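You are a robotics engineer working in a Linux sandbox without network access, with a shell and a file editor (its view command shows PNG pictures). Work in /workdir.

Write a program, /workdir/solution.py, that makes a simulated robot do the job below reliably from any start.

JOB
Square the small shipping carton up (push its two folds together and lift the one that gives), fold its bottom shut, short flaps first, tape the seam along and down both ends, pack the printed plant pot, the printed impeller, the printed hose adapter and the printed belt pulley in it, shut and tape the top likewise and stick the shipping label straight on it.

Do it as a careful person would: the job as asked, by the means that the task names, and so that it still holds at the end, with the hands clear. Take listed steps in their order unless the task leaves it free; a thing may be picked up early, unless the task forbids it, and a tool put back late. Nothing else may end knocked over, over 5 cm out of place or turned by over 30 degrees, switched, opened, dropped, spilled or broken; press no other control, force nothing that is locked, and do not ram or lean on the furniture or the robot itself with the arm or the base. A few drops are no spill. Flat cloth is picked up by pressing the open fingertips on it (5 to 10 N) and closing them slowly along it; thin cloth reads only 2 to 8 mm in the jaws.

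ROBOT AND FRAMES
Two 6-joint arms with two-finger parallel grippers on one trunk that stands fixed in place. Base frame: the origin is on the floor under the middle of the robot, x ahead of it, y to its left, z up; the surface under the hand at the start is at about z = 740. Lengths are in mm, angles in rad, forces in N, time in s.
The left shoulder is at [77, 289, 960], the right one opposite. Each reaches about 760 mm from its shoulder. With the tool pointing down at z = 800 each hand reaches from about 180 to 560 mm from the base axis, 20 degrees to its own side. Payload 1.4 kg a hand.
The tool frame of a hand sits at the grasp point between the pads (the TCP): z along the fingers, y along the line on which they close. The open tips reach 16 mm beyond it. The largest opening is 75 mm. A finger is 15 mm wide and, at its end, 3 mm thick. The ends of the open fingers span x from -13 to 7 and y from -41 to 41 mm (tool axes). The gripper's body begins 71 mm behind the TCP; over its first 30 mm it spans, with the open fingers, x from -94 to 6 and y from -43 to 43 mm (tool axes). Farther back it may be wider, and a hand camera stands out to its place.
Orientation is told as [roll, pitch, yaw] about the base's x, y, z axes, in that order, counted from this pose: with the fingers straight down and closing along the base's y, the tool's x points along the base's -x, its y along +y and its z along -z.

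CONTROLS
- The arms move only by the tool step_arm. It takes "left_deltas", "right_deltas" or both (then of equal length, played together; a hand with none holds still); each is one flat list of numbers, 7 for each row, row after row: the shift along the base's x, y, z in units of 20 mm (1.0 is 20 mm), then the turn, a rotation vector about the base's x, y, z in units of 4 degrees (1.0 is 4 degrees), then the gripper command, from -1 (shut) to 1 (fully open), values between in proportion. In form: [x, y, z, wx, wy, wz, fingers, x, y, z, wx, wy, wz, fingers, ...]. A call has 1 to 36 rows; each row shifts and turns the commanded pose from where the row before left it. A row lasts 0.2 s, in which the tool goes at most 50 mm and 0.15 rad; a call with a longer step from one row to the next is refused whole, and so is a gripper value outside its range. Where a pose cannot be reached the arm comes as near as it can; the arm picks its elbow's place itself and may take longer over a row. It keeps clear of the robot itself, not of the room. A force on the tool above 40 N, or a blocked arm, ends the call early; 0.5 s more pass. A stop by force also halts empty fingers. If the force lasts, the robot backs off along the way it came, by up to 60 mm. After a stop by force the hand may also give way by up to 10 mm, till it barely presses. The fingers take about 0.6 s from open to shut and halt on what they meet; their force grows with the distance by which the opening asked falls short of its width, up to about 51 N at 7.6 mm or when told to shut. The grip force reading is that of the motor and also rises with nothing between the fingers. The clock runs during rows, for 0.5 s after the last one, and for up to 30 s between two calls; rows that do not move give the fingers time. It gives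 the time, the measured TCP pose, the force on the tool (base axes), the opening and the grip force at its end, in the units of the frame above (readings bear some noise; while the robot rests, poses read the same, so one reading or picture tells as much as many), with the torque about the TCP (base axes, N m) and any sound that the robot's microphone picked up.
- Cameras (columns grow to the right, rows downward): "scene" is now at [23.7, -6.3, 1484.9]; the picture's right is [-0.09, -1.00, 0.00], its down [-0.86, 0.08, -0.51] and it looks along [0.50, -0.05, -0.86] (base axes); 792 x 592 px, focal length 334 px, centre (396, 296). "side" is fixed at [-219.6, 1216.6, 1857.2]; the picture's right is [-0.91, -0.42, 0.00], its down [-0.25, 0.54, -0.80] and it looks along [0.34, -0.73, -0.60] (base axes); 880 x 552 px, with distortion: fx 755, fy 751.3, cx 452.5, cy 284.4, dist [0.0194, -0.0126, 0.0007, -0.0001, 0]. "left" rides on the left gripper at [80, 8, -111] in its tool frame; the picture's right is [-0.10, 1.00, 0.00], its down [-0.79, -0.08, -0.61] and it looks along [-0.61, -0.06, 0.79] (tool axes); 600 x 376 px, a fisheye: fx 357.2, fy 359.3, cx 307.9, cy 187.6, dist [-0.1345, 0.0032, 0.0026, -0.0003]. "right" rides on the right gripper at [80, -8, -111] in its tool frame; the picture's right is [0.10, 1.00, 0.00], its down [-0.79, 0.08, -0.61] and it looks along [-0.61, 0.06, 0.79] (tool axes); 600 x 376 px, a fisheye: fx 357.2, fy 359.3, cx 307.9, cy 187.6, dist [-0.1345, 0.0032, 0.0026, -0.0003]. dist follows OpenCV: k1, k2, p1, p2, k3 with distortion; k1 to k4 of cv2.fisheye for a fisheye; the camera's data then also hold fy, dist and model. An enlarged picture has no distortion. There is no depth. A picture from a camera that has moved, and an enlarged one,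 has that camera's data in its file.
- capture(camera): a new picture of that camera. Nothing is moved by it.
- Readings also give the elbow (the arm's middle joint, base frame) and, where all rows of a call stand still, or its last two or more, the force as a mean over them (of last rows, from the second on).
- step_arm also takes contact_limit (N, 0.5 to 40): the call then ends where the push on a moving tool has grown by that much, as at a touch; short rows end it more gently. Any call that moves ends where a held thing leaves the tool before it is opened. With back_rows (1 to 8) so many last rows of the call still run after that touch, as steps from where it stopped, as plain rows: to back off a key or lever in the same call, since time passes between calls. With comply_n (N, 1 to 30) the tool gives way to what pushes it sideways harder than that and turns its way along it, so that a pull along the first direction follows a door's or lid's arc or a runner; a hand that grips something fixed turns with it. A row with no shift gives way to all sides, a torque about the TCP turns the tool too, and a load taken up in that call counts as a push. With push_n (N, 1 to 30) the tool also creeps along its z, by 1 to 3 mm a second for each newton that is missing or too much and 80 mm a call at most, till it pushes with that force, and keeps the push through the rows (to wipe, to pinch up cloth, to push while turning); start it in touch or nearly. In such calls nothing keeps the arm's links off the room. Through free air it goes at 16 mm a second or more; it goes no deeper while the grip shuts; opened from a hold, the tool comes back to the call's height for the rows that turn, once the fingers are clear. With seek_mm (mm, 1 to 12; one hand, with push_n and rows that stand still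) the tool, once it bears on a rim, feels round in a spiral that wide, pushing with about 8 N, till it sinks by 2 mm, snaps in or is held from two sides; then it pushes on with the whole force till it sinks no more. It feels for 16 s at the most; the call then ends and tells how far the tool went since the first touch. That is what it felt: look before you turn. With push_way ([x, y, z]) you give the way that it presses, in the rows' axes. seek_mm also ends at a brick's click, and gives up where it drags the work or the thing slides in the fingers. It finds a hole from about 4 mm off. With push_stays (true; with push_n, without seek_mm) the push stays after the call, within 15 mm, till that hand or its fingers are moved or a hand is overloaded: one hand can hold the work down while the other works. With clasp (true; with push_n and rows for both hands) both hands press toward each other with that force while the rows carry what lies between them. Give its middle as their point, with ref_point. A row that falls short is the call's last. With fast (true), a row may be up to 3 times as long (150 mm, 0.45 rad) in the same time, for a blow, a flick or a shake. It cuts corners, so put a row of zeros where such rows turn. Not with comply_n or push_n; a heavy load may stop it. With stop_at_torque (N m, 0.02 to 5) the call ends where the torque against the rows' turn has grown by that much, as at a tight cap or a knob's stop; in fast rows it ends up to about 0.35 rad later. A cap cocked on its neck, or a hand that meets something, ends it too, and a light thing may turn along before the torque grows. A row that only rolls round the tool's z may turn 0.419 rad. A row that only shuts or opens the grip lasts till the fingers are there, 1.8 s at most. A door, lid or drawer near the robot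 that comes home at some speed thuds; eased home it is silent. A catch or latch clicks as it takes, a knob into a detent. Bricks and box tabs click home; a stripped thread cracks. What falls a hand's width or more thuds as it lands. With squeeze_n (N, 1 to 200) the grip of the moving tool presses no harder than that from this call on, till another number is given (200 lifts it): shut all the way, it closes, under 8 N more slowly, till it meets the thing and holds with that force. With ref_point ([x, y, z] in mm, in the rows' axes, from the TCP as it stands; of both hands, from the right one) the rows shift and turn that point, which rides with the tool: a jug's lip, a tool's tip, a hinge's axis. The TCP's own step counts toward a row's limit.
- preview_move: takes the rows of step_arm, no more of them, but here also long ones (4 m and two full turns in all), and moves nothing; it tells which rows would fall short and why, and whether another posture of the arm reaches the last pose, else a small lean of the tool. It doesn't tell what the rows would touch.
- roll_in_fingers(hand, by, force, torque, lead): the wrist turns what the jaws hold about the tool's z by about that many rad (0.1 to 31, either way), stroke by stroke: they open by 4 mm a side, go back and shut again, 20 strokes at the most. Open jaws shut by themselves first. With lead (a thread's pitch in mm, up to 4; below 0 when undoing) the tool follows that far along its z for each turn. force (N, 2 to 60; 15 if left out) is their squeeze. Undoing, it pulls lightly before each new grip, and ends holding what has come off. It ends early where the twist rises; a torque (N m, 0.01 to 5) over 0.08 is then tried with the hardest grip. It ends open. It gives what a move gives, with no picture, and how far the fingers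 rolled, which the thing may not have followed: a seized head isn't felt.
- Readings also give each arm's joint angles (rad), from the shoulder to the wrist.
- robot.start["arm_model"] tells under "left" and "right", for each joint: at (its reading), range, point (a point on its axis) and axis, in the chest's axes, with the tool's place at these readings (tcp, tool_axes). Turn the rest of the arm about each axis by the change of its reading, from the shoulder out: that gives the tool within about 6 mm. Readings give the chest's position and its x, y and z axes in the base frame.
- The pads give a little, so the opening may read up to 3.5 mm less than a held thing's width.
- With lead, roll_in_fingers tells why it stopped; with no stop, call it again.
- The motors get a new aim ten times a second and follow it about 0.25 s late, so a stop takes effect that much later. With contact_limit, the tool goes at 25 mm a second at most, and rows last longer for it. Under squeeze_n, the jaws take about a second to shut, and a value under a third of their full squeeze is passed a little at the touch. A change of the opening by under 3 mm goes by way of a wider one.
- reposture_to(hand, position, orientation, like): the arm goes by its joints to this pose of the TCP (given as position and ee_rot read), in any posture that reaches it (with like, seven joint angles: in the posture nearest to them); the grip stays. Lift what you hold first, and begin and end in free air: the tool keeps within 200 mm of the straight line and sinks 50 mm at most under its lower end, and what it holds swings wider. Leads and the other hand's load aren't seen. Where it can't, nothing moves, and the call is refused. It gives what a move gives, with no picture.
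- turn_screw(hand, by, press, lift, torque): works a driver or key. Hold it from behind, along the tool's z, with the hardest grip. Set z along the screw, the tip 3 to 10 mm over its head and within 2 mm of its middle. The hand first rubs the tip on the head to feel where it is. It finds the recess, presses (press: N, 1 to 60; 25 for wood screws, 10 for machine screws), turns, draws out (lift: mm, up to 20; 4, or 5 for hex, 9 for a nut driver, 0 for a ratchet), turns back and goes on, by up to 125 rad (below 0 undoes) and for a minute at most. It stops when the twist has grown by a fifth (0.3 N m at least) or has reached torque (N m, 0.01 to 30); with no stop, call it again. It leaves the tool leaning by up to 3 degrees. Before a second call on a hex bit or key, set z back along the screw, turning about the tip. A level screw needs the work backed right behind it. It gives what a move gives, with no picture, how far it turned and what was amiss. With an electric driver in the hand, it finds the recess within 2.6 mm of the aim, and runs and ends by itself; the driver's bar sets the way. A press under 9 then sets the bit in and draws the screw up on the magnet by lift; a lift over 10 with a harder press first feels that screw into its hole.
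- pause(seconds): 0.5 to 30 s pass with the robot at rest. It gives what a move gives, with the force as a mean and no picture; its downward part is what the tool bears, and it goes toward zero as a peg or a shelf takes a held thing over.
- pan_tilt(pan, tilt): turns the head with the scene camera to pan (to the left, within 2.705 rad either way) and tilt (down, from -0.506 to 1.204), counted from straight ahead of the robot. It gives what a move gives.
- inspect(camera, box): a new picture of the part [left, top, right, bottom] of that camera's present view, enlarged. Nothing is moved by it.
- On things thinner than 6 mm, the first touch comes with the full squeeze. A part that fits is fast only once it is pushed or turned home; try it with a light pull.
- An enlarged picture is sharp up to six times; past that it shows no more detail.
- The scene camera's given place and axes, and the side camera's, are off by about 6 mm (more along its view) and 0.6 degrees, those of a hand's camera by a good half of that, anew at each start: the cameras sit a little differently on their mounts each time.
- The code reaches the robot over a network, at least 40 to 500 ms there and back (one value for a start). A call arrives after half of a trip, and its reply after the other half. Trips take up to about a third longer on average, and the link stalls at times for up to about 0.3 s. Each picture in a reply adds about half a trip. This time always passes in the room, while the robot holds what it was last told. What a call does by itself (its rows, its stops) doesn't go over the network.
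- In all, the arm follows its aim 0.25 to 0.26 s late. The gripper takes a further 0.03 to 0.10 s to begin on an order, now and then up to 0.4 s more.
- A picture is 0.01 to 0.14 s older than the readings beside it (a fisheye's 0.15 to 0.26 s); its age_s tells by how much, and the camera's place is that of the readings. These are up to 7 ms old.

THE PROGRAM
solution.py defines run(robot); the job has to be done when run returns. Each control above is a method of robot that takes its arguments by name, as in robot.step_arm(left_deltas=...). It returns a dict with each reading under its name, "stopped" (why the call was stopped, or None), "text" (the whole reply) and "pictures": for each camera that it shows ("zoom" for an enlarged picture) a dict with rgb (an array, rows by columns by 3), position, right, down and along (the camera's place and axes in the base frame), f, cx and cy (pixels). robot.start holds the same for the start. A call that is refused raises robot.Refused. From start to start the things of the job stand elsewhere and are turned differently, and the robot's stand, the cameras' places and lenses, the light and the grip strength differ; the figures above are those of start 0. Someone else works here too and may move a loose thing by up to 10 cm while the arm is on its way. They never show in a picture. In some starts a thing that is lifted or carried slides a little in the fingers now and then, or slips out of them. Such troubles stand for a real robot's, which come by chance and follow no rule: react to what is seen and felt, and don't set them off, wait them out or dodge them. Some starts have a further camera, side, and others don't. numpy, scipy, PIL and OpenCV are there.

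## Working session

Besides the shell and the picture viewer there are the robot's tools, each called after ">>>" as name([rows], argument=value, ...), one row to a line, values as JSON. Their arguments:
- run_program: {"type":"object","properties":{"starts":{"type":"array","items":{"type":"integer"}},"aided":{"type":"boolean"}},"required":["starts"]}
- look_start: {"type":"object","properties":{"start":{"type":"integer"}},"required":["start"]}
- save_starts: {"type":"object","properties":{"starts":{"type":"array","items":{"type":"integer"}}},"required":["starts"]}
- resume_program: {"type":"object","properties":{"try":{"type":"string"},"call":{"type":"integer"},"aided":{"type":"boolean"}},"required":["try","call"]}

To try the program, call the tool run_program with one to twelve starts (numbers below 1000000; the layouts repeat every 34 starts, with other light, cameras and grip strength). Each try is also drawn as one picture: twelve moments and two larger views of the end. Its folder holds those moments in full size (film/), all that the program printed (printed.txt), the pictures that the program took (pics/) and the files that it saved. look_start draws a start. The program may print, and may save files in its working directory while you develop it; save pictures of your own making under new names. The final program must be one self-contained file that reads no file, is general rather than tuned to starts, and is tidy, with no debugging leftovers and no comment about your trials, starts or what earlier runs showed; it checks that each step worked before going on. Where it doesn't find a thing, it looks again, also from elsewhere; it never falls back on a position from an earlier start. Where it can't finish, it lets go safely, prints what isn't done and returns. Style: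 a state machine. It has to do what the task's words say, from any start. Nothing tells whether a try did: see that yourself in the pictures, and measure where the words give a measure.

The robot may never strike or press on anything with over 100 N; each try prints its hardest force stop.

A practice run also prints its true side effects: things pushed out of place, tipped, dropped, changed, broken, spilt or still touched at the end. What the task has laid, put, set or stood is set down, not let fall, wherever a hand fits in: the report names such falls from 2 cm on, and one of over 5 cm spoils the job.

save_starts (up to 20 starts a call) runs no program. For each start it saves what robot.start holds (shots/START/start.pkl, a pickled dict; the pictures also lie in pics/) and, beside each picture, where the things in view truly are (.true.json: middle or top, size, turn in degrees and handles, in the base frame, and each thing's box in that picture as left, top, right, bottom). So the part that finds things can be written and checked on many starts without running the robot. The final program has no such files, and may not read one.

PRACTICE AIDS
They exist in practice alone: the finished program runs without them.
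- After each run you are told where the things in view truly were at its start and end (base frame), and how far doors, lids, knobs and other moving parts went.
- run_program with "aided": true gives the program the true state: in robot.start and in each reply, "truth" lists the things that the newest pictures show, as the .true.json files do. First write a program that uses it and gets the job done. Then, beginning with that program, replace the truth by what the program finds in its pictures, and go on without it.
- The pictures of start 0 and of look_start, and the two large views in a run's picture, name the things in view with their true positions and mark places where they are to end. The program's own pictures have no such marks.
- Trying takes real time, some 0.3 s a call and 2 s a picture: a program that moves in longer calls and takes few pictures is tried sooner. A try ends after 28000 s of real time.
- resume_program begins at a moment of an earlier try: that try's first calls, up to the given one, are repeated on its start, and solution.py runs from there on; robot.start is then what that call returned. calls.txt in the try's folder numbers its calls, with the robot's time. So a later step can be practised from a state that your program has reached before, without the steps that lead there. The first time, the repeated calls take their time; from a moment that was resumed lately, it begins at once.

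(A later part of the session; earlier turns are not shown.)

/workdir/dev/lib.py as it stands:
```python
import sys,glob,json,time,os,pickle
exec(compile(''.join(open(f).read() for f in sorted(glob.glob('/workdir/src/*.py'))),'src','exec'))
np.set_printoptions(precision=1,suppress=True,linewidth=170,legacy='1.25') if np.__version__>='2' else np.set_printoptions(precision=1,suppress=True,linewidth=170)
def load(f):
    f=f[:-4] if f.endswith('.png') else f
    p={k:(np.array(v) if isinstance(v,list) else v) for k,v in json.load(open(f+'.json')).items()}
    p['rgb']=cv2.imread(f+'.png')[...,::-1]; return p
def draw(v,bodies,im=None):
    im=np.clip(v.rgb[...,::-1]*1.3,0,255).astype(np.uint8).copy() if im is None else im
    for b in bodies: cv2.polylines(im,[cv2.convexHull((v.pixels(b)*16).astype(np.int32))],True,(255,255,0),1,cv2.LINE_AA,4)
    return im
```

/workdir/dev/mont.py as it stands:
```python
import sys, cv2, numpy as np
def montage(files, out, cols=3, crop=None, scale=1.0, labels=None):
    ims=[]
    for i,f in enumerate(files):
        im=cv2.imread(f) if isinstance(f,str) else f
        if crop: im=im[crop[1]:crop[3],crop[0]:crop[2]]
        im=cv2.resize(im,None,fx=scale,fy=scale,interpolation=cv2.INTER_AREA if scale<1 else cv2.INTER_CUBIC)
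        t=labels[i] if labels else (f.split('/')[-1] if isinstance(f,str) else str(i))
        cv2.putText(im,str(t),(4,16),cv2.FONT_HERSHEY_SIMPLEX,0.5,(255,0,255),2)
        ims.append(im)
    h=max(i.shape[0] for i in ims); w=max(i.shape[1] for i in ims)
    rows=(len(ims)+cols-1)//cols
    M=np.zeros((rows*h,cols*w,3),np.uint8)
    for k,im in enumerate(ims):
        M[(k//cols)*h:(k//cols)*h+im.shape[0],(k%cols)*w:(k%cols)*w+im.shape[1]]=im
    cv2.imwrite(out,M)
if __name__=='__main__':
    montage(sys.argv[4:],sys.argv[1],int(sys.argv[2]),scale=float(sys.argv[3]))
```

```bash
cd /workdir && cat src/50_plan.py
```

```text
# ---------------------------------------------------------------- where to work

class Sweep:
    """The room that some poses take up, with the carton's or the gun's own, and how near they come to the arms' limits."""

    def __init__(self, poses, *clouds):
        self.reach, spheres = 999, []
        for hand, aim, *burden in poses:
            q, spare = joints(hand, aim)
            self.reach = min(self.reach, spare)
            spheres.append(arm_spheres(hand, q, aim.opening or SHUT, *burden))
        self.spheres = np.vstack(spheres + list(clouds))

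    def cost(self, obstacles, room=22, trunk_room=14):
        return shortfall(self.reach, 35) + shortfall(clearance(self.spheres, TRUNK), trunk_room) + shortfall(clearance(self.spheres, obstacles), room)


def shortfall(value, wanted):
    return max(0, wanted - value) ** 2


def cheapest(cost, candidates):
    costs = [cost(candidate) for candidate in candidates]
    return candidates[int(np.argmin(costs))], min(costs)


def squaring_sweep(flat):
    poses = [("left", pin_aim(flat, -140, 0))] + [("right", fold_aim(flat, angle)) for angle in (30, 90, 135)]
    poses += [("right", fold_aim(flat, 0, 163)), ("right", hold_aim(flat, 5))] + [(hand, clasp_aim(hand, flat, STAND_UP, 0, 0, 20)) for hand in HANDS]
    leaning_wall = [cloud(flat, (END + rise, -TUBE, rise), (END + rise, TUBE, rise)) for rise in (25, 50, 75, 105)]
    return Sweep(poses, cloud(flat, FLAT_LOW, FLAT_HIGH), *leaning_wall)


def packing_poses(carton, part):
    slot = SLOTS[part]
    return [(part.hand, slot_aim(part, carton, *stage)) for stage in ((slot.entry, 0, 200), (slot.entry, 0, 75), (slot.along, slot.across, slot.height))]


def square_on_sweep(carton):
    poses = [("left", pinch_aim(carton, top, opening=50).back(back)) for top in (UPRIGHT, UPSIDE_DOWN) for back in (0, 60)]
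    for hand in HANDS:
        poses += [(hand, clasp_aim(hand, carton, quarter, share, lift, gap)) for quarter in (STAND_UP, LAY_DOWN, SET_UPRIGHT)
                  for share, lift, gap in ((0, 0, 22), (.4, 25, 0), (1, 25, 0), (1, 0, 22)) if share > .5 or quarter != STAND_UP]
        poses += [(hand, short_flap_aim(hand, carton, UPSIDE_DOWN, angle)) for angle in (0, 160)]
        poses += [(hand, brace_aim(hand, carton, UPRIGHT, 25))]
    return Sweep(poses + packing_poses(carton, ADAPTER) + packing_poses(carton, POT), cloud(carton, (-END, -TUBE, 0), (END, TUBE, 2 * FLANK)))


def taping_sweep(carton):
    poses = [(hand, slide_aim(hand, carton, UPSIDE_DOWN + 30)) for hand in HANDS]
    for top in (UPRIGHT, UPSIDE_DOWN):
        poses += [("left", pinch_aim(carton, top, 66)), ("left", straddle_aim(carton, top, 90, 80)), ("left", steady_aim(carton, top))]
        poses += [("right", roller_aim(carton, REVERSED_GRIP, along, top + up, pitch), gun_burden(REVERSED_GRIP))
                  for along, up, pitch in ((-145, -56, -15), (-135, 20, -15), (98, 7, 15), (124, -50, 52), (150, 40, 40))]
    return Sweep(poses, cloud(carton, (-END, -FLANK, 0), (END, FLANK, UPSIDE_DOWN)))


def gun_sweep(gun, grips):
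    poses = [("right", gun_grip_aim(gun, grip, lift, 56)) for grip in grips for lift in (0, 70)]
    return Sweep(poses, gun.put(GUN_SPHERES + vec(0, 0, GUN_HALF, 0)))


def best_gun_grip(spots, obstacles):
    """The plain grip that suits the gun at all of some spots."""
    return PLAIN_GRIPS[cheapest(lambda tilt: tilt + sum(gun_sweep(spot, [PLAIN_GRIPS[tilt]]).cost(obstacles) for spot in spots), list(PLAIN_GRIPS))[0]]


def part_sweep(hand, part, spot, way, tilt):
    aim = part_aim(part, spot, way, tilt, opening=WIDE)
    return Sweep([(hand, aim), (hand, aim.shifted(70 * Z))])


def best_grasp(hand, part, spot, tilts, obstacles):
    """The way and tilt for picking up a part, and what they cost."""
    natural = azimuth(outward(hand, spot.origin))

    def cost(choice):
        return part_sweep(hand, part, spot, heading(natural + choice[0]), choice[1]).cost(obstacles, 16, 30) + (choice[0] / 20) ** 2 + choice[1] / 5

    (turn, tilt), least = cheapest(cost, [(turn, tilt) for turn in range(-105, 106, 15) for tilt in tilts])
    return heading(natural + turn), tilt, least


def best_label_grip(label, obstacles):
    """The angle to the label's length and the tilt at which the left hand takes it best."""
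    def cost(choice):
        grip = label_aim(label, LABEL_HEIGHT, *choice, opening=36)
        poses = [("left", aim) for aim in (feeder_aim(label, *choice), grip, grip.back(40), grip.shifted(70 * label.along + 60 * Z))]
        return Sweep(poses).cost(obstacles, 10, 30) + (choice[0] / 3) ** 2 + (choice[1] / 2) ** 2

    return cheapest(cost, [(skew, tilt) for skew in range(-50, 51, 5) for tilt in (10, 20, 30, 40, 50)])[0]


class Plan:
    """Spots for squaring the carton, for two-handed work, for taping, and for laying the gun down in between."""

    def __init__(self, scene):
        self.scene = scene
        self.fixed = scene.fixed_boxes()
        self.parts = [part_box(part, spot) for part, spot in scene.parts.items()]
        self.parked = []
        self.grips = (best_gun_grip([scene.gun], self.fixed), REVERSED_GRIP)
        self.square_on = self.station(square_on_sweep, SQUARE_ON, Spot(425, 0, 0), FLANK + 15)
        self.taping = self.station(taping_sweep, ASLANT, Spot(450, -80, 0), 130)
        turned = [cloud(self.square_on.towards(self.taping, share), (-END, -FLANK, 0), (END, FLANK, 10)) for share in (.3, .6)]
        later = [square_on_sweep(self.square_on).spheres, taping_sweep(self.taping).spheres, *turned]
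        for _ in range(2):              # these two spots vie for the room on the right
            self.squaring = self.station(squaring_sweep, SQUARE_ON, scene.carton, 135)
            if self.squaring_cost(scene.carton) < self.squaring_cost(self.squaring) + 60:
                self.squaring = scene.carton
            dragged = [cloud(scene.carton.towards(self.squaring, share), FLAT_LOW, FLAT_HIGH) for share in np.linspace(0, 1, 6)]
            self.work = np.vstack([squaring_sweep(self.squaring).spheres, *dragged, *later])
            self.parking = self.parking_spot()
            self.parked = gun_boxes(self.parking)
        self.busy = np.vstack([self.work, gun_sweep(self.parking, self.grips).spheres, gun_sweep(scene.gun, self.grips[:1]).spheres])

    def inland(self, point):
        """How far a point lies behind the table's front edge."""
        return (point - self.scene.bench.origin) @ self.scene.bench.along

    def in_the_way(self, spheres, room=14):
        return sum(120 for box in self.parts if clearance(spheres, [box]) < room)

    def station_cost(self, sweep_of, spot, inland):
        sweep = sweep_of(spot)
        return sweep.cost(self.fixed) + shortfall(clearance(sweep.spheres, self.parked), 22) + self.in_the_way(sweep.spheres) \
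            + 3 * shortfall(self.inland(spot.origin), inland)

    def squaring_cost(self, flat):
        return self.station_cost(squaring_sweep, flat, 135) + shortfall(8, abs(wrap(flat.yaw - SQUARE_ON)))

    def station(self, sweep_of, yaw, liked, inland):
        def cost(spot):
            return self.station_cost(sweep_of, spot, inland) + (spot.off(liked)[0] / 12) ** 2

        best = cheapest(cost, [Spot(x, y, yaw) for x in range(390, 520, 30) for y in range(-180, 121, 40)])[0]
        return cheapest(cost, [Spot(best.x + x, best.y + y, yaw) for x in range(-20, 21, 8) for y in (-20, 0, 20)])[0]

    def parking_cost(self, gun):
        if min(self.inland(gun.at(along)) for along in (-130, 130)) < 25 or clearance(gun.put(GUN_SPHERES + vec(0, 0, GUN_HALF, 0)), self.fixed) < 5:
            return 1e6
        sweep = gun_sweep(gun, self.grips)
        carton = Box(self.taping, (-END, -FLANK, 0), (END, FLANK, UPSIDE_DOWN))
        room = clearance(self.work, gun_boxes(gun))
        return sweep.cost(self.fixed + [carton]) + self.in_the_way(sweep.spheres, 28) + shortfall(room, 22) + 2000 * (room < 3)

    def parking_spot(self):
        spots = [Spot(x, y, yaw) for x in range(260, 621, 45) for y in range(-540, -259, 45) for yaw in (*range(-130, -50, 15), *range(45, 125, 15))]
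        best = cheapest(self.parking_cost, spots)[0]
        return cheapest(self.parking_cost, [Spot(best.x + x, best.y + y, best.yaw + yaw) for x in range(-24, 25, 12)
                                            for y in range(-24, 25, 12) for yaw in (-7, 0, 7)])[0]

    def part_cost(self, part, spot):
        """How badly a part at a spot hinders the work, or is out of reach when its turn comes."""
        others = [part_box(other, at) for other, at in self.scene.parts.items() if other != part]
        carton = Box(self.square_on, (-END - 35, -FLANK, 0), (END + 35, FLANK, UPSIDE_DOWN))
        grasp = best_grasp(part.hand, part, spot, (SLOTS[part].tilt,), self.fixed + others + self.parked + [carton])[2]
        return grasp + 4 * shortfall(clearance(self.busy, [part_box(part, spot)]), 16)

    def better_spot(self, part):
        """The hand that should move a part before the work begins, and to which spot; that is None where it can stay."""
        spot, bench = self.scene.parts[part], self.scene.bench
        present = self.part_cost(part, spot)
        if present < 200:
            return part.hand, None
        now = self.scene.boxes(without=part)
        grasps = {hand: best_grasp(hand, part, spot, TILTS, now) for hand in HANDS}
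        hand = min(HANDS, key=lambda side: grasps[side][2] + 400 * (side != part.hand))
        spots = [Spot(*bench.at(ahead, right)[:2], 0) for ahead in range(42, 400, 28) for right in range(20, 960, 28)]
        spots = [s for s in spots if clearance(np.r_[s.at(0, 0, 20), 27][None], now) > 14
                 and all(190 < norm(level(s.origin - (60, 300 * SIDE[side], 0))) < (560 if side == part.hand else 645) for side in (hand, part.hand))]
        spots = sorted(spots, key=lambda s: 4 * shortfall(clearance(self.busy, [part_box(part, s)]), 25) + s.off(spot)[0] / 10)[:36]
        if not spots:
            return hand, None
        best, cost = cheapest(lambda s: self.part_cost(part, s) + best_grasp(hand, part, s, grasps[hand][1:2], now)[2] + s.off(spot)[0] / 10, spots)
        return hand, best if cost < present - 40 else None


class Scene:
    """Where the things are, as last seen or left."""

    def __init__(self):
        self.bench = self.board = self.feeder = self.gun = self.carton = None
        self.carton_size = (FLAT_LOW, FLAT_HIGH)
        self.parts = {}

    def fixed_boxes(self, without=None):
        boxes = room_boxes(self.bench) if self.bench else []
        boxes += [board_box(self.board)] if self.board else []
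        return boxes + (feeder_boxes(self.feeder) if self.feeder and without != "feeder" else [])

    def boxes(self, without=None):
        boxes = self.fixed_boxes(without) + [part_box(part, spot) for part, spot in self.parts.items() if part != without]
        boxes += gun_boxes(self.gun) if self.gun and without != "gun" else []
        return boxes + ([Box(self.carton, *self.carton_size)] if self.carton and without != "carton" else [])
```

```bash
cd /workdir && cat src/30_arms.py
```

```text
# ---------------------------------------------------------------- the arms

LOWEST = vec(-2.583, -1.536, .035, -1.536, .035, -2.059)
HIGHEST = vec(3.019, 2.059, 3.054, 1.536, 3.107, 2.059)
STIFFNESS = vec(80, 80, 80, 10, 10, 10)                     # N m per rad
MOST_LEAD = (40.0, 3.0)                                     # mm, and mm per N: an arm whose command leads by much more counts as blocked
UPPER_ARM, FOREARM, FOREARM_BEND = 264.0, math.hypot(245, 60), math.atan2(60, 245)
DOWN = np.diag([-1.0, 1.0, -1.0])
REST = np.radians([0, -30, 100, 35, 90, 0])
TIP = 16.0
SHUT, WIDE = 0.0, 75.0


class Aim(namedtuple("Aim", "position axes loads opening", defaults=((), None))):
    """Where the tool is to be, the (force, point) pairs that it is to exert there, and how far its fingers open."""

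    @property
    def tip(self):
        return self.position + TIP * self.axes[:, 2]

    def shifted(self, shift):
        return Aim(self.position + shift, self.axes, tuple((force, at + shift) for force, at in self.loads), self.opening)

    def back(self, distance):
        return self.free().shifted(-distance * self.axes[:, 2])

    def free(self):
        return self._replace(loads=())

    def pushing(self, force, at=None):
        return self._replace(loads=self.loads + ((force, self.tip if at is None else at),))

    def eased(self, share):
        return self._replace(loads=tuple((share * force, at) for force, at in self.loads))

    def opened(self, opening):
        return self._replace(opening=opening)


def fingertip(point, tool, opening=None):
    return Aim(point - TIP * tool[:, 2], tool, (), opening)


# What a hand carries, in the tool's frame: spheres round it, its weight and where that acts.
Burden = namedtuple("Burden", "spheres weight centre")


def joints(hand, aim):
    """The joint angles for an aim, and how far it lies inside the arm's reach, roughly in mm."""
    side, x, z = SIDE[hand], aim.axes[:, 0], aim.axes[:, 2]
    wrist = aim.position - 166.3 * z - 44 * x - (60, 300 * side, 960)
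    swing = math.atan2(wrist[1], wrist[0])
    out = vec(math.cos(swing), math.sin(swing), 0)
    yaw = math.asin(max(-1.0, min(1.0, z[1] * out[0] - z[0] * out[1])))
    pitch = (math.atan2(-z[2], z @ out) + math.pi / 2) % (2 * math.pi) - math.pi / 2
    ahead, up = wrist @ out - 20 - 74 * math.cos(pitch), wrist[2] + 74 * math.sin(pitch)
    span = math.hypot(ahead, up)
    bend = math.acos(max(-1.0, min(1.0, (span ** 2 - UPPER_ARM ** 2 - FOREARM ** 2) / (2 * UPPER_ARM * FOREARM))))
    shoulder = math.atan2(ahead, up) - math.atan2(FOREARM * math.sin(bend), UPPER_ARM + FOREARM * math.cos(bend))
    elbow = bend + FOREARM_BEND
    under = -math.sin(pitch) * out - math.cos(pitch) * Z
    roll = math.atan2(x @ cross(z, under), x @ under)
    q = vec(-side * swing, shoulder, elbow, pitch - shoulder - elbow + math.pi / 2, math.pi / 2 + side * yaw, -side * roll)
    return q, min(200 * min((q - LOWEST).min(), (HIGHEST - q).min()), UPPER_ARM + FOREARM - span)


def links(hand, q):
    """The tool's pose at joint angles, with a point on each joint's axis, those axes, and the forearm's start."""
    side = SIDE[hand]
    out = vec(math.cos(q[0]), -side * math.sin(q[0]), 0)
    left = vec(-out[1], out[0], 0)
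    fore, pitch = q[1] + q[2] - math.pi / 2, q[1] + q[2] + q[3] - math.pi / 2
    base = vec(60, 300 * side, 960)
    shoulder = base + 20 * out
    elbow = shoulder + UPPER_ARM * (math.sin(q[1]) * out + math.cos(q[1]) * Z)
    forward, over = math.cos(fore) * out - math.sin(fore) * Z, math.sin(fore) * out + math.cos(fore) * Z
    knuckle = elbow + 245 * forward + 60 * over
    straight, up = math.cos(pitch) * out - math.sin(pitch) * Z, math.sin(pitch) * out + math.cos(pitch) * Z
    wrist = knuckle + 74 * straight
    yaw, roll = side * (q[4] - math.pi / 2), -side * q[5]
    z = math.cos(yaw) * straight + math.sin(yaw) * left
    y = math.cos(yaw) * left - math.sin(yaw) * straight
    x, y = math.sin(roll) * y - math.cos(roll) * up, math.cos(roll) * y + math.sin(roll) * up
    tool = Aim(wrist + 166.3 * z + 44 * x, np.column_stack([x, y, z]))
    points, turns = vec(base, shoulder, elbow, knuckle, wrist, wrist), vec(-side * Z, left, left, left, side * up, -side * z)
    return tool, points, turns, elbow + 50 * forward + 60 * over


def hand_spheres(opening):
    fingers = [(x, side * (opening / 2 + y), z, r) for side in (1, -1) for x, y, z, r in
               ((-3, 0, 8, 8), (-12, 2, -12, 13), (-8, 8, -45, 15), (-40, 11, -42, 15), (-72, 12, -58, 17))]
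    return np.vstack([beads((-44, 0, -166), (-44, 0, -105), 32, 3), beads((10, 0, -110), (62, 0, -112), 10, 4), [(80, 0, -113, 22)],
                      [(x, y, -86, 23) for x in (-75, -44, -12) for y in (-24, 24)], fingers])


def arm_spheres(hand, q, opening=SHUT, burden=None):
    """Spheres round an arm, from the shoulder out, its hand and what that carries."""
    tool, (_, shoulder, elbow, knuckle, wrist, _), turns, forearm = links(hand, q)
    share = np.arange(6)[:, None] / 5
    centres = np.vstack([shoulder + share[1:] * (elbow - shoulder), forearm + share * (knuckle - forearm),
                         (knuckle + wrist) / 2, wrist, wrist + 50 * SIDE[hand] * turns[4]])
    held = HAND_SPHERES[round(opening / 5)]
    held = held.copy() if burden is None else np.vstack([held, burden.spheres])
    held[:, :3] = tool.position + held[:, :3] @ tool.axes.T
    return np.vstack([np.column_stack([centres, ARM_RADII]), held])


ARM_RADII = vec([36, 36, 36, 40, 42] + [38] * 6 + [40, 33, 34])
HAND_SPHERES = [hand_spheres(opening) for opening in range(0, 80, 5)]


def within_reach(hand, aim):
    """The aim, leaning about its fingertips as far as the wrist's range asks for."""
    for _ in range(5):
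        q = joints(hand, aim)[0]
        excess = q[3] - np.clip(q[3], LOWEST[3] + .025, HIGHEST[3] - .025)
        if abs(excess) < .003:
            break
        axes = rot(links(hand, q)[2][3], -.5 * math.degrees(excess)) @ aim.axes
        aim = aim._replace(position=aim.tip - TIP * axes[:, 2], axes=axes)
    return aim


def command_for(hand, aim, burden=None):
    """The pose to command so that the soft joints, giving way to the loads, bring the tool to the aim."""
    loads = aim.loads + (((burden.weight * Z, aim.position + aim.axes @ burden.centre),) if burden else ())
    if not loads:
        return aim
    q = joints(hand, aim)[0]
    nominal, points, turns, _ = links(hand, q)
    give = sum((np.cross(at - points, force) * turns).sum(1) for force, at in loads) / 1000 / STIFFNESS
    excess = norm(links(hand, q + give)[0].position - nominal.position) - MOST_LEAD[1] * norm(sum(force for force, _ in loads))
    bent = links(hand, q + give * MOST_LEAD[0] / max(excess, MOST_LEAD[0]))[0]
    return Aim(aim.position + bent.position - nominal.position, bent.axes)


def find_route(start, goal, room, wanted=28):
    """Joint angles that lead from start to goal, by two growing trees; room(q) is the clearance there."""
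    ends = [(q, room(q) - 3) for q in (start, goal)]

    def is_free(a, b):
        count = math.ceil(np.abs(b - a).max() / .045) + 1
        for share in sorted(np.linspace(0, 1, count), key=lambda s: abs(s - .5)):
            q = a + share * (b - a)
            if room(q) < min(wanted, *(spare + 60 * np.abs(q - end).max() for end, spare in ends)):
                return False
        return True

    if is_free(start, goal):
        return [goal]
    random = np.random.default_rng()
    trees = [[[start]], [[goal]]]
    for attempt in range(1500):
        grown, other = trees[attempt % 2], trees[1 - attempt % 2]
        target = start + random.random() * (goal - start) + random.normal(size=6) * .6 * min(1.5, .4 + attempt / 100) - vec(0, .3, 0, 0, 0, 0)
        target = np.clip(target, LOWEST + vec(1.2, .4, .5, .1, .3, .05), HIGHEST - vec(1.6, .3, .4, .1, .3, .05))
        branch = min(grown, key=lambda path: norm(path[-1] - target))
        target = branch[-1] + (target - branch[-1]) * min(1, .7 / norm(target - branch[-1]))
        if not is_free(branch[-1], target):
            continue
        grown.append(branch + [target])
        meeting = min(other, key=lambda path: norm(path[-1] - target))
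        if is_free(target, meeting[-1]):
            path = (grown[-1] + meeting[::-1])[::1 if attempt % 2 == 0 else -1]
            short = [start]
            while len(path) > 1:
                path = path[next(i for i in range(len(path) - 1, 0, -1) if i == 1 or is_free(path[0], path[i])):]
                short.append(path[0])
            return short[1:]
    return None


class Arms:
    """Moves the two arms and keeps track of what they were last told."""

    def __init__(self, robot):
        self.robot = robot
        self.reading = robot.start
        self.burden = dict.fromkeys(HANDS)
        self.opening = {hand: self.width(hand) for hand in HANDS}
        self.aim = {hand: self.pose(hand) for hand in HANDS}
        self.command = dict(self.aim)
        self.sounds = []

    def pose(self, hand):
        return Aim(vec(self.reading[hand + "_position"]), Rotation.from_euler("xyz", self.reading[hand + "_ee_rot"]).as_matrix() @ DOWN)

    def width(self, hand):
        return float(self.reading[hand + "_gripper_width"])

    def spheres(self, hand):
        return arm_spheres(hand, joints(hand, self.pose(hand))[0], max(0, min(WIDE, self.width(hand))), self.burden[hand])

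    def room_for(self, hand, aim):
        """How far an arm at an aim keeps from the other one as that was last told, which is what the robot goes by."""
        other = OTHER[hand]
        return separation(arm_spheres(hand, joints(hand, aim)[0]), arm_spheres(other, joints(other, self.command[other])[0], self.opening[other]))

    def note(self, reply):
        self.reading = reply
        self.sounds += [line for line in reply["text"].splitlines() if line.startswith("heard")]

    def heard(self, sound):
        return any(sound in line for line in self.sounds)

    def pause(self, seconds):
        self.note(self.robot.pause(seconds=seconds))

    def move(self, speed=25, turn=7, squeeze=None, again=True, **ways):
        """Plays aims (one or a list for each hand) together, at so many mm and degrees a row at the most."""
        ways = {hand: way if isinstance(way, list) else [way] for hand, way in ways.items()}
        rows = {hand: [] for hand in ways}
        for aims in zip(*ways.values()):
            deltas = {}
            for hand, aim in zip(ways, aims):
                before, after = self.command[hand], within_reach(hand, command_for(hand, aim, self.burden[hand]))
                deltas[hand] = (after.position - before.position, turn_between(before.axes, after.axes))
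                self.aim[hand], self.command[hand] = aim, after
                self.opening[hand] = self.opening[hand] if aim.opening is None else aim.opening
            count = max(1, *(math.ceil(max(norm(shift) / speed, norm(angle) / turn)) for shift, angle in deltas.values()))
            for hand, (shift, angle) in deltas.items():
                rows[hand] += [[*shift / count / 20, *angle / count / 4, self.opening[hand] / WIDE * 2 - 1]] * count
        try:
            self.play(rows, **({"squeeze_n": squeeze} if squeeze else {}))
        except Trouble as trouble:      # friction may hide a push, so that a pressing arm counts as blocked
            if not again or "blocked" not in str(trouble) or not any(way[-1].loads for way in ways.values()) or len(rows[hand]) > 36:
                raise
            self.move(8, 4, again=False, **{hand: ways[hand][-1].eased(.85) if hand in ways else self.aim[hand] for hand in HANDS})

    def play(self, rows, **options):
        idle = {hand: self.pose(hand) for hand in HANDS if hand not in rows}
        for first in range(0, len(next(iter(rows.values()))), 36):
            try:
                self.note(self.robot.step_arm(**{hand + "_deltas": [float(v) for row in rows[hand][first:first + 36] for v in row]
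                                                 for hand in rows}, **options))
                if self.reading["stopped"]:         # a stop tells both arms to stay where they are
                    self.command.update(idle)
                fault = self.reading["stopped"] or ("out of reach" in self.reading["text"] and "a pose was out of reach")
            except self.robot.Refused as refusal:
                fault = str(refusal)
            if fault:
                for hand in rows:
                    self.aim[hand] = self.command[hand] = self.pose(hand)
                raise Trouble(f"the move ended early: {fault}")

    def fingers(self, hand, opening, squeeze=200):
        """Opens or shuts the fingers and gives their width."""
        self.move(squeeze=squeeze, **{hand: self.aim[hand].opened(opening)})
        return self.width(hand)

    def beyond(self, hand, aim, point=None):
        """How far a point that rides with the tool, by default its tip, is from where the aim puts it."""
        point, pose = aim.tip if point is None else point, self.pose(hand)
        return pose.position + pose.axes @ aim.axes.T @ (point - aim.position) - point

    def touch(self, most=30, **feelers):
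        """Feels along a way from an aim, for each hand (aim, way[, point]), till the tool bears on something.

        The command leads by 10 mm, and a tool that does not follow it is in touch. Gives how far along the way that is.
        """
        depths = dict.fromkeys(feelers, 0.0)
        for _ in range(16):
            self.move(4, **{hand: aim.free().shifted((depths[hand] + 10) * way) for hand, (aim, way, *_) in feelers.items()})
            found = {hand: self.beyond(hand, aim, *point) @ way for hand, (aim, way, *point) in feelers.items()}
            if all(abs(found[hand] - depths[hand]) < 2.5 for hand in feelers):
                return found
            if max(found.values()) > most:
                break
            depths = found
        raise Trouble("nothing was felt where it should be")

    def settle(self, hand):
        """Takes out what the tool, in free air, has come to rest off its aim."""
        aim = self.aim[hand]
        error = aim.position - self.pose(hand).position
        if norm(error) > 2:
            self.move(**{hand: aim.shifted(.8 * error)})

    def resync(self, hand):
        """Tells the arm its command afresh and in full, since a stop leaves it open what it was last told."""
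        command = self.command[hand]
        with suppress(self.robot.Refused):
            self.note(self.robot.reposture_to(hand=hand, position=command.position.tolist(), like=list(self.reading[hand + "_joint angles"]),
                                              orientation=Rotation.from_matrix(command.axes @ DOWN).as_euler("xyz").tolist()))

    def travel(self, obstacles, speed=36, **goals):
        """Brings hands to their aims through free air, round the obstacles and each other."""
        here = {hand: joints(hand, self.pose(hand))[0] for hand in HANDS}
        ways = {}
        for hand, goal in goals.items():
            q, spare = joints(hand, within_reach(hand, goal))
            if spare < 0:
                raise Trouble(f"the {hand} hand cannot reach {goal.position.round()}")
            other = OTHER[hand]
            beside = arm_spheres(other, here[other], self.opening[other], self.burden[other])

            def room(angles):
                spheres = arm_spheres(hand, angles, WIDE if goal.opening else self.opening[hand], self.burden[hand])
                wrist = spheres[12]
                return min(clearance(spheres, obstacles + TRUNK), separation(spheres, beside) - 20,
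                           math.hypot(wrist[0] - 60, wrist[1] - 300 * SIDE[hand]) - 70 if wrist[0] > 0 else -1)

            route = find_route(np.clip(here[hand], LOWEST, HIGHEST), q, room)
            if route is None:
                raise Trouble(f"no way found for the {hand} arm")
            ways[hand], here[hand] = self.spread(hand, [here[hand]] + route, speed), q
        if len(ways) == 2:
            count = max(map(len, ways.values()))
            both = {hand: way + way[-1:] * (count - len(way)) for hand, way in ways.items()}
            shapes = [[arm_spheres(hand, q, WIDE, self.burden[hand]) for q in both[hand]] for hand in HANDS]
            turns = [both] if min(map(separation, *shapes)) > 50 else [{hand: way} for hand, way in ways.items()]
        else:
            turns = [ways]
        for together in turns:
            self.move(48, 8.4, **{hand: [links(hand, q)[0].opened(goals[hand].opening) for q in way[:-1]] + [goals[hand]]
                                  for hand, way in together.items()})

    @staticmethod
    def spread(hand, route, speed):
        """One set of joint angles a row along a route, slower at its corners and ends."""
        rows = []
        for a, b in zip(route, route[1:]):
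            poses = [links(hand, q)[0] for q in np.linspace(a, b, 9)]
            count = 8 * max(max(norm(p.position - o.position) / speed, norm(turn_between(o.axes, p.axes)) / (speed / 4.7))
                            for o, p in zip(poses, poses[1:]))
            pace = np.r_[.5, np.ones(max(0, math.ceil(count - 1))), .5]
            rows += [a + share * (b - a) for share in np.cumsum(pace) / pace.sum()]
        return rows


def rest_aim(hand):
    return links(hand, REST)[0]
```

```bash
cd /workdir && ./lf 119 start12 | cut -c1-230 | tail -60; echo; cat runs/119_start12/calls.txt | sed -n 150,200p | cut -c1-200
```

```text
#130 249s fold_short:585 tra |l 394,300,1221 e0,0,1 F1,-2,-2 |r 394,-299,1220 e0,1,0 F0,0,2
== fold_long_flaps call 130
   > fit_carton #131 418,-22,89 [-3.2  1.5] q0.97 | C 342,-21,862 y-91.0 t88
#132 253s fold_long_:600 tra |l 489,107,993 e-1,3,1 F-4,0,-1 w50.1
   > fit_carton #133 418,-22,89 [] q0.97 | C 342,-21,862 y-91.0 t88
#134 255s fold_long_:602 fol |l 494,44,965 e0,1,5 F1,0,2 w50.1
#135 256s fold_long_:603 fin |l 493,44,962 e0,2,3 F0,0,1 w2.7
#136 261s draw_carto:590 dra |l 475,41,962 e0,2,3 F0,-1,2 w2.6
   > fit_carton #137 479,-61,140 [5.3 2.8] q0.95 | C 420,-115,869 y-41.0 t89
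#138 264s fold_long_:617 tra |r 429,-174,977 e0,0,4 F-5,1,-2
#139 268s fold_near_:633 fol |l 472,40,957 e-3,2,-2 F3,1,6 w2.9 |r 489,-105,961 e3,1,0 F-2,-2,4
#140 271s fold_near_:633 fol |l 474,43,957 e-1,4,-3 F2,-2,7 w2.6 |r 500,-98,915 e5,-1,-6 F8,2,8
#141 276s fold_long_:621 fol |l 448,5,921 e-2,-2,-7 F1,-3,3 w2.7
#143 283s fold_long_:624 fol |l 455,16,943 e-3,1,-4 F2,-3,-2 w2.7
#144 284s fold_long_:625 fin |l 455,16,943 e-3,1,-4 F-1,-1,0
#145 286s fold_long_:626 fol |l 392,39,974 e1,0,2 F3,-2,0
#146 291s hold_long_:646 tra |l 442,6,1010 e0,2,3 F-5,3,-3 w59.7
#147 293s hold_long_:647 hol |l 442,6,960 e0,2,-1 F4,-3,3 w59.7
#148 297s hold_long_:648 hol |l 421,-15,920 e-3,3,-2 F3,-1,8 w59.5
#149 299s hold_long_:650 hol |l 420,-12,917 e-4,5,-5 F1,-1,18 w59.5 |r 496,-98,923 e1,-2,-2 F14,4,2
#150 300s hold_long_:653 hol |r 492,-124,988 e2,1,2 F-7,-2,-2
#151 304s hold_long_:655 tra |r 395,-300,1221 e1,0,1 F3,-2,6
== tape call 151
   > fit_carton #152 471,-63,139 [] q0.97 | C 418,-120,866 y-41.0 t90
   ! stopped in row 24 (right hand): the arm was blocked; the commanded pose is now the measured one
##  tape: the move ended early: stopped in row 24 (right hand): the arm was blocked; the commanded pose is now the measured one
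== recover call 155
#157 315s let_go:96 let |l 425,-17,917 e1,1,-5 F0,0,16 w59.1
#158 317s draw_back:121 dra |r 575,-347,890 e-1,2,-8 F7,-1,-2 w59.5
#159 321s let_go:102 tra |r 394,-301,1221 e0,-1,1 F1,0,3 w59.5
#161 323s let_go:108 tra |r 394,-300,1220 e0,0,0 F0,0,2 w59.5
== tape call 161
   > fit_carton #162 476,-68,139 [] q0.96 | C 423,-125,866 y-41.0 t90
   ! stopped in row 23 (right hand): the arm was blocked; the commanded pose is now the measured one
##  tape: the move ended early: stopped in row 23 (right hand): the arm was blocked; the commanded pose is now the measured one
== recover call 165
#167 334s let_go:96 let |l 432,-25,917 e8,-7,-5 F-2,2,13 w59.1
#168 336s draw_back:121 dra |r 579,-351,921 e0,0,-5 F-2,1,-3 w59.5
#169 341s let_go:102 tra |r 395,-302,1221 e1,-2,1 F0,-1,4 w59.5
#171 342s let_go:108 tra |r 394,-301,1219 e0,-1,-1 F1,0,1 w59.5
== tape call 171
   > fit_carton #172 483,-75,139 [] q0.97 | C 430,-132,866 y-41.0 t90
   ! stopped in row 22 (right hand): the arm was blocked; the commanded pose is now the measured one
##  tape: the move ended early: stopped in row 22 (right hand): the arm was blocked; the commanded pose is now the measured one
== recover call 175
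#177 353s let_go:96 let |l 433,-24,919 e9,-6,-3 F2,-1,16 w59.1
#178 355s draw_back:121 dra |r 573,-354,894 e-1,1,-8 F-2,0,-3 w59.5
#179 360s let_go:102 tra |r 396,-301,1222 e2,-1,2 F0,-2,-2 w59.5
#181 361s let_go:108 tra |r 394,-300,1221 e0,0,1 F1,-1,2 w59.5
== tape call 181
   > fit_carton #182 493,-83,140 [] q0.97 | C 433,-135,873 y-41.0 t90
   ! stopped in row 23 (right hand): the arm was blocked; the commanded pose is now the measured one
##  tape: the move ended early: stopped in row 23 (right hand): the arm was blocked; the commanded pose is now the measured one
== recover call 185
#187 373s let_go:96 let |l 430,-21,920 e6,-3,-2 F0,0,16 w59.1
#188 374s draw_back:121 dra |r 567,-351,887 e-1,1,-6 F-4,3,-3 w59.5
#189 379s let_go:102 tra |r 394,-302,1221 e0,-2,1 F-1,1,-4 w59.5
#191 381s let_go:108 tra |r 394,-300,1220 e0,0,0 F1,-3,3 w59.5
== tape call 191
== stopped

150 300.9 s step_arm
151 304.0 s step_arm
152 304.1 s inspect
153 304.3 s capture
154 304.6 s inspect
155 310.3 s step_arm
156 312.4 s pause
157 315.4 s step_arm
158 317.0 s step_arm
159 321.8 s step_arm
160 322.6 s reposture_to
161 323.6 s step_arm
162 323.7 s inspect
163 323.9 s capture
164 324.1 s inspect
165 329.5 s step_arm
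166 331.6 s pause
167 334.8 s step_arm
168 336.4 s step_arm
169 341.1 s step_arm
170 341.9 s reposture_to
171 342.9 s step_arm
172 342.9 s inspect
173 343.1 s capture
174 343.4 s inspect
175 348.6 s step_arm
176 350.7 s pause
177 353.9 s step_arm
178 355.5 s step_arm
179 360.1 s step_arm
180 360.9 s reposture_to
181 361.9 s step_arm
182 362.0 s inspect
183 362.2 s capture
184 362.5 s inspect
185 368.0 s step_arm
186 370.1 s pause
187 373.3 s step_arm
188 374.9 s step_arm
189 379.8 s step_arm
190 380.6 s reposture_to
191 381.6 s step_arm
```

```bash
cd /workdir && ./lf 119 start24 | cut -c1-230 | head -40; ./lf 119 start24 | cut -c1-230 | tail -30;  ls runs/119_start24; cat dev/rp.py
```

```text
=== /workdir/runs/119_start24
== survey call 0
#1 3s survey:204 tra |l 394,299,1218 e0,-1,-2 F1,0,0 |r 393,-298,1220 e-1,2,0 F1,2,4
   > find_flat #5 518,58,83 | 518,58,742 y-98.0 t0
   > find_label #8 667,308,-105 | 666,308,815 y-15.0 t0
plan 518,58,83 438,-20,90 476,-60,139 530,-405,-107 bench 346,444,0 board 763,4,-2 mount [ 0.6 -2.2 -1.1  0.2  0.4  0.2]
== make_room call 8
   > refine_part #11 hose adapter 427,-215,0 from 429,-217,0 | 429,-217,759 y85.0 t0
   > refine_part #20 hose adapter 424,-215,0 from 427,-215,0 | 429,-217,759 y85.0 t0
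#23 27s pick:285 fin |r 423,-216,750 e-1,0,-1 F-2,-1,0 w49.4
#24 28s pick:286 pic |r 422,-218,816 e-3,-1,-4 F1,1,-4 w49.4
#25 33s stand_part:235 tra |r 390,-443,806 e-1,3,0 F-6,2,1 w49.4
#26 34s set_down:296 set |r 392,-446,765 e2,0,1 F-1,1,1 w49.4
#29 37s set_down:298 set |r 392,-446,751 e2,0,0 F2,-2,-1 w49.4
#30 38s set_down:301 fin |r 391,-445,750 e1,0,-1 F2,-1,1 w61.4
   > parts [('plan', '391,275,764', 0), ('impe', '478,306,753', 0), ('hose', '390,-437,759', 0), ('belt', '391,-346,751', 0)] C 518,58,742 y-98.0 t0
#32 40s stand_part:238 sta |r 388,-444,819 e-2,1,-2 F5,-2,-2 w61.4
#33 43s set_aside:229 tra |r 394,-303,1219 e1,-3,-1 F0,-1,0 w61.4
   > refine_part #36 plant pot 417,343,0 from 390,276,0 | 410,336,764 y-174.0 t0
##  make_room: the plant pot was not under the hand
== recover call 36
#38 52s draw_back:121 dra |l 390,277,882 e-2,1,-4 F-1,0,-4 w75.0
#39 55s let_go:102 tra |l 395,299,1216 e1,-1,-4 F1,2,1 w75.0
#41 57s let_go:102 tra |r 395,-301,1219 e1,-1,-1 F0,-2,0 w61.4
#43 58s let_go:108 tra |l 395,300,1217 e1,0,-3 F0,-1,-1 w75.0 |r 394,-300,1219 e0,0,-1 F0,-1,1 w61.4
== make_room call 44
== align call 69
   > find_flat #70 517,56,83 | 518,58,742 y-98.0 t0
== square call 70
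#71 101s square:416 tra |l 408,50,787 e0,1,2 F1,0,2 |r 603,29,788 e0,-2,3 F-12,-8,1
   > fit_carton #72 518,59,83 [] q0.94 | C 518,58,742 y-98.0 t0
#75 106s pin:398 pin |r 605,31,763 e1,-1,-2 F3,2,6
#76 108s pin:400 pin |l 369,53,756 e1,0,2 F0,0,2
#77 111s pin:403 pin |l 396,50,754 e-3,1,1 F-5,3,3
#78 112s pin:403 pin |l 398,51,752 e-9,2,0 F-5,1,3
#79 115s pin:407 pin |l 395,49,750 e-2,-1,-1 F-3,-2,10
#80 119s square:419 squ |l 394,49,748 e-4,-1,-3 F-3,0,16 |r 453,-218,778 e-2,3,-2 F7,-1,-3
#83 124s square:421 squ |r 454,-217,742 e-1,-1,-1 F6,-1,-4
#88 141s raise_fold:437 rai |l 395,48,749 e-3,-2,-2 F-3,1,14 |r 478,56,849 e-10,-5,7 F-7,-8,6
#90 154s raise_fold:439 rai |l 394,49,748 e-4,0,-3 F-2,1,14 |r 465,-125,894 e-1,2,-6 F-1,0,-1
   > refine_part #284 impeller 483,313,0 from 477,302,0 | 478,306,753 y-98.0 t0
   > refine_part #292 impeller None from 483,313,0 | 478,306,753 y-98.0 t0
##  pack: the impeller was not under the hand
== recover call 293
#295 577s draw_back:121 dra |l 480,308,861 e-2,0,-4 F4,-1,-3 w75.0
#296 580s let_go:102 tra |l 394,300,1218 e0,0,-2 F0,0,-3 w75.0
#298 581s let_go:102 tra |r 395,-300,1219 e1,0,-1 F0,0,0
#300 583s let_go:108 tra |l 394,300,1218 e0,0,-1 F-1,0,-1 w75.0 |r 395,-300,1219 e1,0,-1 F1,-1,0
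== pack call 301
   > fit_carton #302 440,-16,91 [  5.7 -10.5] q0.95 | C 518,-11,792 y-90.0 t90
   > refine_part #305 impeller 482,314,0 from 477,302,0 | 478,306,753 y-98.0 t0
   > refine_part #313 impeller None from 482,314,0 | 478,306,753 y-98.0 t0
##  pack: the impeller was not under the hand
== recover call 314
#316 601s draw_back:121 dra |l 479,309,861 e-3,0,-4 F0,0,-2 w75.0
#317 604s let_go:102 tra |l 396,301,1216 e2,1,-4 F0,1,-3 w75.0
#319 605s let_go:102 tra |r 395,-300,1219 e1,0,-1 F0,-2,0
#321 607s let_go:108 tra |l 395,300,1218 e1,0,-2 F-2,3,-6 w75.0 |r 395,-300,1219 e1,0,-1 F1,0,0
== pack call 322
   > fit_carton #323 440,-16,91 [  6.3 -10.2] q0.95 | C 518,-11,792 y-90.0 t90
   > refine_part #326 impeller 483,313,0 from 477,302,0 | 478,306,753 y-98.0 t0
   > refine_part #334 impeller None from 483,313,0 | 478,306,753 y-98.0 t0
##  pack: the impeller was not under the hand
== recover call 335
#337 625s draw_back:121 dra |l 480,308,860 e-2,0,-4 F1,0,-1 w75.0
#338 628s let_go:102 tra |l 397,300,1219 e3,0,-1 F2,0,3 w75.0
#340 629s let_go:102 tra |r 394,-300,1219 e0,0,-1 F1,0,0
#342 631s let_go:108 tra |l 396,300,1220 e2,0,0 F1,2,2 w75.0 |r 394,-300,1219 e0,0,-1 F0,0,0
== pack call 343
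== stopped
calls.txt
film
film.png
log.txt
pics
printed.txt
scene.pkl
snap_000_survey.json
snap_000_survey.pkl
snap_008_make_room.json
snap_008_make_room.pkl
snap_036_recover.json
snap_036_recover.pkl
snap_044_fetch_gun.json
snap_044_fetch_gun.pkl
snap_044_make_room.json
snap_044_make_room.pkl
snap_069_align.json
snap_069_align.pkl
snap_070_square.json
snap_070_square.pkl
snap_092_stand_up.json
snap_092_stand_up.pkl
snap_105_stand_up.json
snap_105_stand_up.pkl
snap_107_crease_short_flaps.json
snap_107_crease_short_flaps.pkl
snap_118_fold_short_flaps.json
snap_118_fold_short_flaps.pkl
snap_124_fold_long_flaps.json
snap_124_fold_long_flaps.pkl
snap_145_tape.json
snap_145_tape.pkl
snap_203_check_tape.json
snap_203_check_tape.pkl
snap_205_turn_over.json
snap_205_turn_over.pkl
snap_214_turn_over.json
snap_214_turn_over.pkl
snap_224_turn_over.json
snap_224_turn_over.pkl
snap_234_turn_over.json
snap_234_turn_over.pkl
snap_236_spread_long_flaps.json
snap_236_spread_long_flaps.pkl
snap_248_spread_short_flaps.json
snap_248_spread_short_flaps.pkl
snap_259_pack.json
snap_259_pack.pkl
snap_272_recover.json
snap_272_recover.pkl
snap_280_pack.json
snap_280_pack.pkl
snap_293_recover.json
snap_293_recover.pkl
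snap_301_pack.json
snap_301_pack.pkl
snap_314_recover.json
snap_314_recover.pkl
snap_322_pack.json
snap_322_pack.pkl
snap_335_recover.json
snap_335_recover.pkl
snap_343_pack.json
snap_343_pack.pkl
solution.py
# rp.py runs... : all refine_part pictures with fit figures; failures -> montage
exec(open('/workdir/dev/lib.py').read())
import re
sys.path.insert(0,'/workdir/dev'); from pic import pic
def cases(runs):
    for d in sorted(sum((glob.glob('/workdir/runs/%s*'%r) for r in runs),[])):
        if not os.path.exists(d+'/log.txt') or open(d+'/log.txt').read(7)=='resumed': continue
        for l in open(d+'/log.txt'):
            m=re.match(r'\s+> refine_part #(\d+) (.*?) (None|-?\d+,-?\d+,0) from (-?\d+),(-?\d+),0 \| (\S+)',l)
            if m:
                try: f=pic(os.path.basename(d),int(m[1]))
                except Exception as e: continue
                yield os.path.basename(d),int(m[1]),next(p for p in PARTS if p.name==m[2]),m[3],Spot(float(m[4]),float(m[5]),0),(None if m[6]=='None' else vec(*map(float,m[6].split(',')))),f
def hand_view(f):
    view=View(load(f)); colours = view.rgb[::4, ::4].reshape(-1, 3)
    plain = colours[(colours.min(1) > .72 * colours.max(1)) & (colours.max(1) > 70)]
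    view.white = np.median(plain, 0); return view
if __name__=='__main__':
    k=0
    for d,c,part,res,spot,true,f in cases(sys.argv[1:]):
        if res!='None': continue
        v=hand_view(f); mask=v.colour(part.colour)
        match = part_match(v, part, mask, "vivid")
        values = match.best([(spot.x + x, spot.y + y, z) for x in range(-30, 31, 15) for y in range(-30, 31, 15) for z in (-8, 8, 24)], (6, 6, 6))
        print(k,d,c,part.name,np.array(spot[:2]),true,values,'q%.2f s%.2f'%(match.quality(values),match.spill(values)),v.white)
        im=draw(v,match.model(values)[0]); cs,_=cv2.findContours(mask.astype(np.uint8),cv2.RETR_LIST,cv2.CHAIN_APPROX_NONE); cv2.drawContours(im,cs,-1,(255,0,255),1)
        cv2.putText(im,'%s %d'%(d,c),(5,25),0,.8,(0,0,255),2); cv2.imwrite('/tmp/rp_%02d.png'%k,im); k+=1
```

```bash
cd /workdir && rm -f /tmp/rp_*.png; python3 dev/rp.py 119_start24 119_start3 && python3 dev/mont.py view/a.png 3 0.7 /tmp/rp_*.png; grep -n "def refine_part" -A42 src/20_vision.py; grep -n "def part_match" -A22 src/20_vision.py
```

```text
0 119_start24 271 impeller [485. 312.] [478. 306. 753.] [455. 312.   8.] q0.00 s0.00 [161. 156. 142.]
1 119_start24 292 impeller [483. 313.] [478. 306. 753.] [453. 313.   8.] q0.00 s0.00 [150. 145. 132.]
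2 119_start24 313 impeller [482. 314.] [478. 306. 753.] [452. 314.   8.] q0.00 s0.00 [155. 150. 137.]
3 119_start24 334 impeller [483. 313.] [478. 306. 753.] [453. 328.  -8.] q0.00 s0.00 [157. 152. 139.]
4 119_start3 20 impeller [533. 199.] [563. 268. 753.] [758.3 253.5   4.8] q0.00 s0.00 [197. 192. 172.]
250:def refine_part(view, part, spot, height=None):
251-    """A part's spot as a hand's camera sees it, or None where it is not about there.
252-
253-    How far off it is follows from its size, which tells less at a low angle, from the table's height, which may have
254-    been felt, and from where it was seen before.
255-    """
256-    patches = cv2.connectedComponents(view.colour(part.colour).astype(np.uint8))[1]
257-    match = part_match(view, part, ~np.isin(patches, (0, *patches[0])), "vivid")            # a patch at the upper edge may be the floor
258-    values = match.best([(spot.x + x, spot.y + y, z) for x in range(-30, 31, 15) for y in range(-30, 31, 15) for z in (-8, 8, 24)], (6, 6, 6))
259-    if match.quality(values) < .85 or match.spill(values) > .15:
260-        return None
261-    ray = values + (TABLE + part_size(part)[1] / 2) * Z - view.position
262-    expected, doubts = (vec(spot.x, spot.y, 0), vec(25, 25, 9)) if height is None else (vec(spot.x, spot.y, height), vec(7, 7, 4))
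263-    stretch = ray / doubts ** 2 @ (expected - values) / (ray / doubts ** 2 @ ray + (unit(ray)[2] / .02) ** 2)
264-    return Spot(*(values + stretch * ray)[:2], 0)
265-
266-
267-def find_board(view, bench):
268-    match = Match(view, lambda v: [board_pictures(Spot(*v))], view.evidence(view.colour("tan")))
269-    guesses = [(*bench.at(ahead, right)[:2], bench.yaw) for ahead in range(240, 540, 25) for right in range(250, 700, 25)]
270-    values = match.best(guesses, (15, 15, 5))
271-    return Spot(*values) if match.quality(values) > .6 else None
272-
273-
274-def find_flat(view, bench):
275-    """The flat carton; the slots between the flaps of its upper layer tell which way round it lies."""
276-    brown = view.colour("brown")
277-    match = Match(view, lambda v: [[Spot(*v).put(corners(FLAT_LOW, FLAT_HIGH))]], view.evidence(brown, view.colour("black")))
278-    middle_offset = (FLAT_LOW[0] + FLAT_HIGH[0]) / 2
279-    solid = cv2.morphologyEx(brown.astype(np.uint8), cv2.MORPH_CLOSE, np.ones((7, 7), np.uint8))
280-    solid = cv2.morphologyEx(solid, cv2.MORPH_OPEN, np.ones((9, 9), np.uint8)) > 0
281-    for middle in view.blobs(solid & (view.silhouette([work_top(bench)]) > 0), TABLE + 10, 15000)[:2]:
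282-        guesses = [(*(middle + shift * X - middle_offset * heading(yaw))[:2], yaw) for yaw in range(0, 180, 6) for shift in (-15, 10)]
283-        values = match.best(guesses, (10, 10, 4))
284-        if match.quality(values) > .93 and match.spill(values) < .2:
285-            one = Spot(*values)
286-            other = Spot(*one.at(2 * middle_offset)[:2], wrap(one.yaw + 180))
287-            slots = vec([[(FLAT_SLOT + dx, side * y, 10) for dx in range(-8, 9)] for y in range(62, 118, 5) for side in (1, -1)])
288-            return min(one, other, key=lambda spot: np.nanmean(view.sample(view.hsv[2], spot.put(slots)).min(1)))
289-    return None
290-
291-
292-def find_label(view, bench):
233:def part_match(view, part, mask, *hiding):
234-    """A part's model: its place, and optionally how high it seems to stand. What is black or of some other colours may hide it."""
235-    drums = [drum(0, 0, *d) for d in part.drums]
236-    return Match(view, lambda v: [[body + (v[0], v[1], TABLE + sum(v[2:])) for body in drums]], view.evidence(mask, view.colour("black", *hiding)))
237-
238-
239-def find_part(view, part, bench):
240-    mask = view.colour(part.colour) & (view.silhouette([work_top(bench)]) > 0)
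241-    match = part_match(view, part, mask)
242-    width = int(28 * view.focal[0] / (view.position[2] - TABLE)) | 1
243-    found = []
244-    for middle in view.blobs(cv2.blur(mask.astype(np.float32), (width, width)) > .6, TABLE + part_size(part)[1] / 2, 20)[:6]:
245-        values = match.best([middle[:2]], (6, 6))
246-        found.append((match.quality(values) - match.spill(values), *values))
247-    return Spot(*max(found)[1:], 0) if found and max(found)[0] > .6 else None
248-
249-
250-def refine_part(view, part, spot, height=None):
251-    """A part's spot as a hand's camera sees it, or None where it is not about there.
252-
253-    How far off it is follows from its size, which tells less at a low angle, from the table's height, which may have
254-    been felt, and from where it was seen before.
255-    """
```

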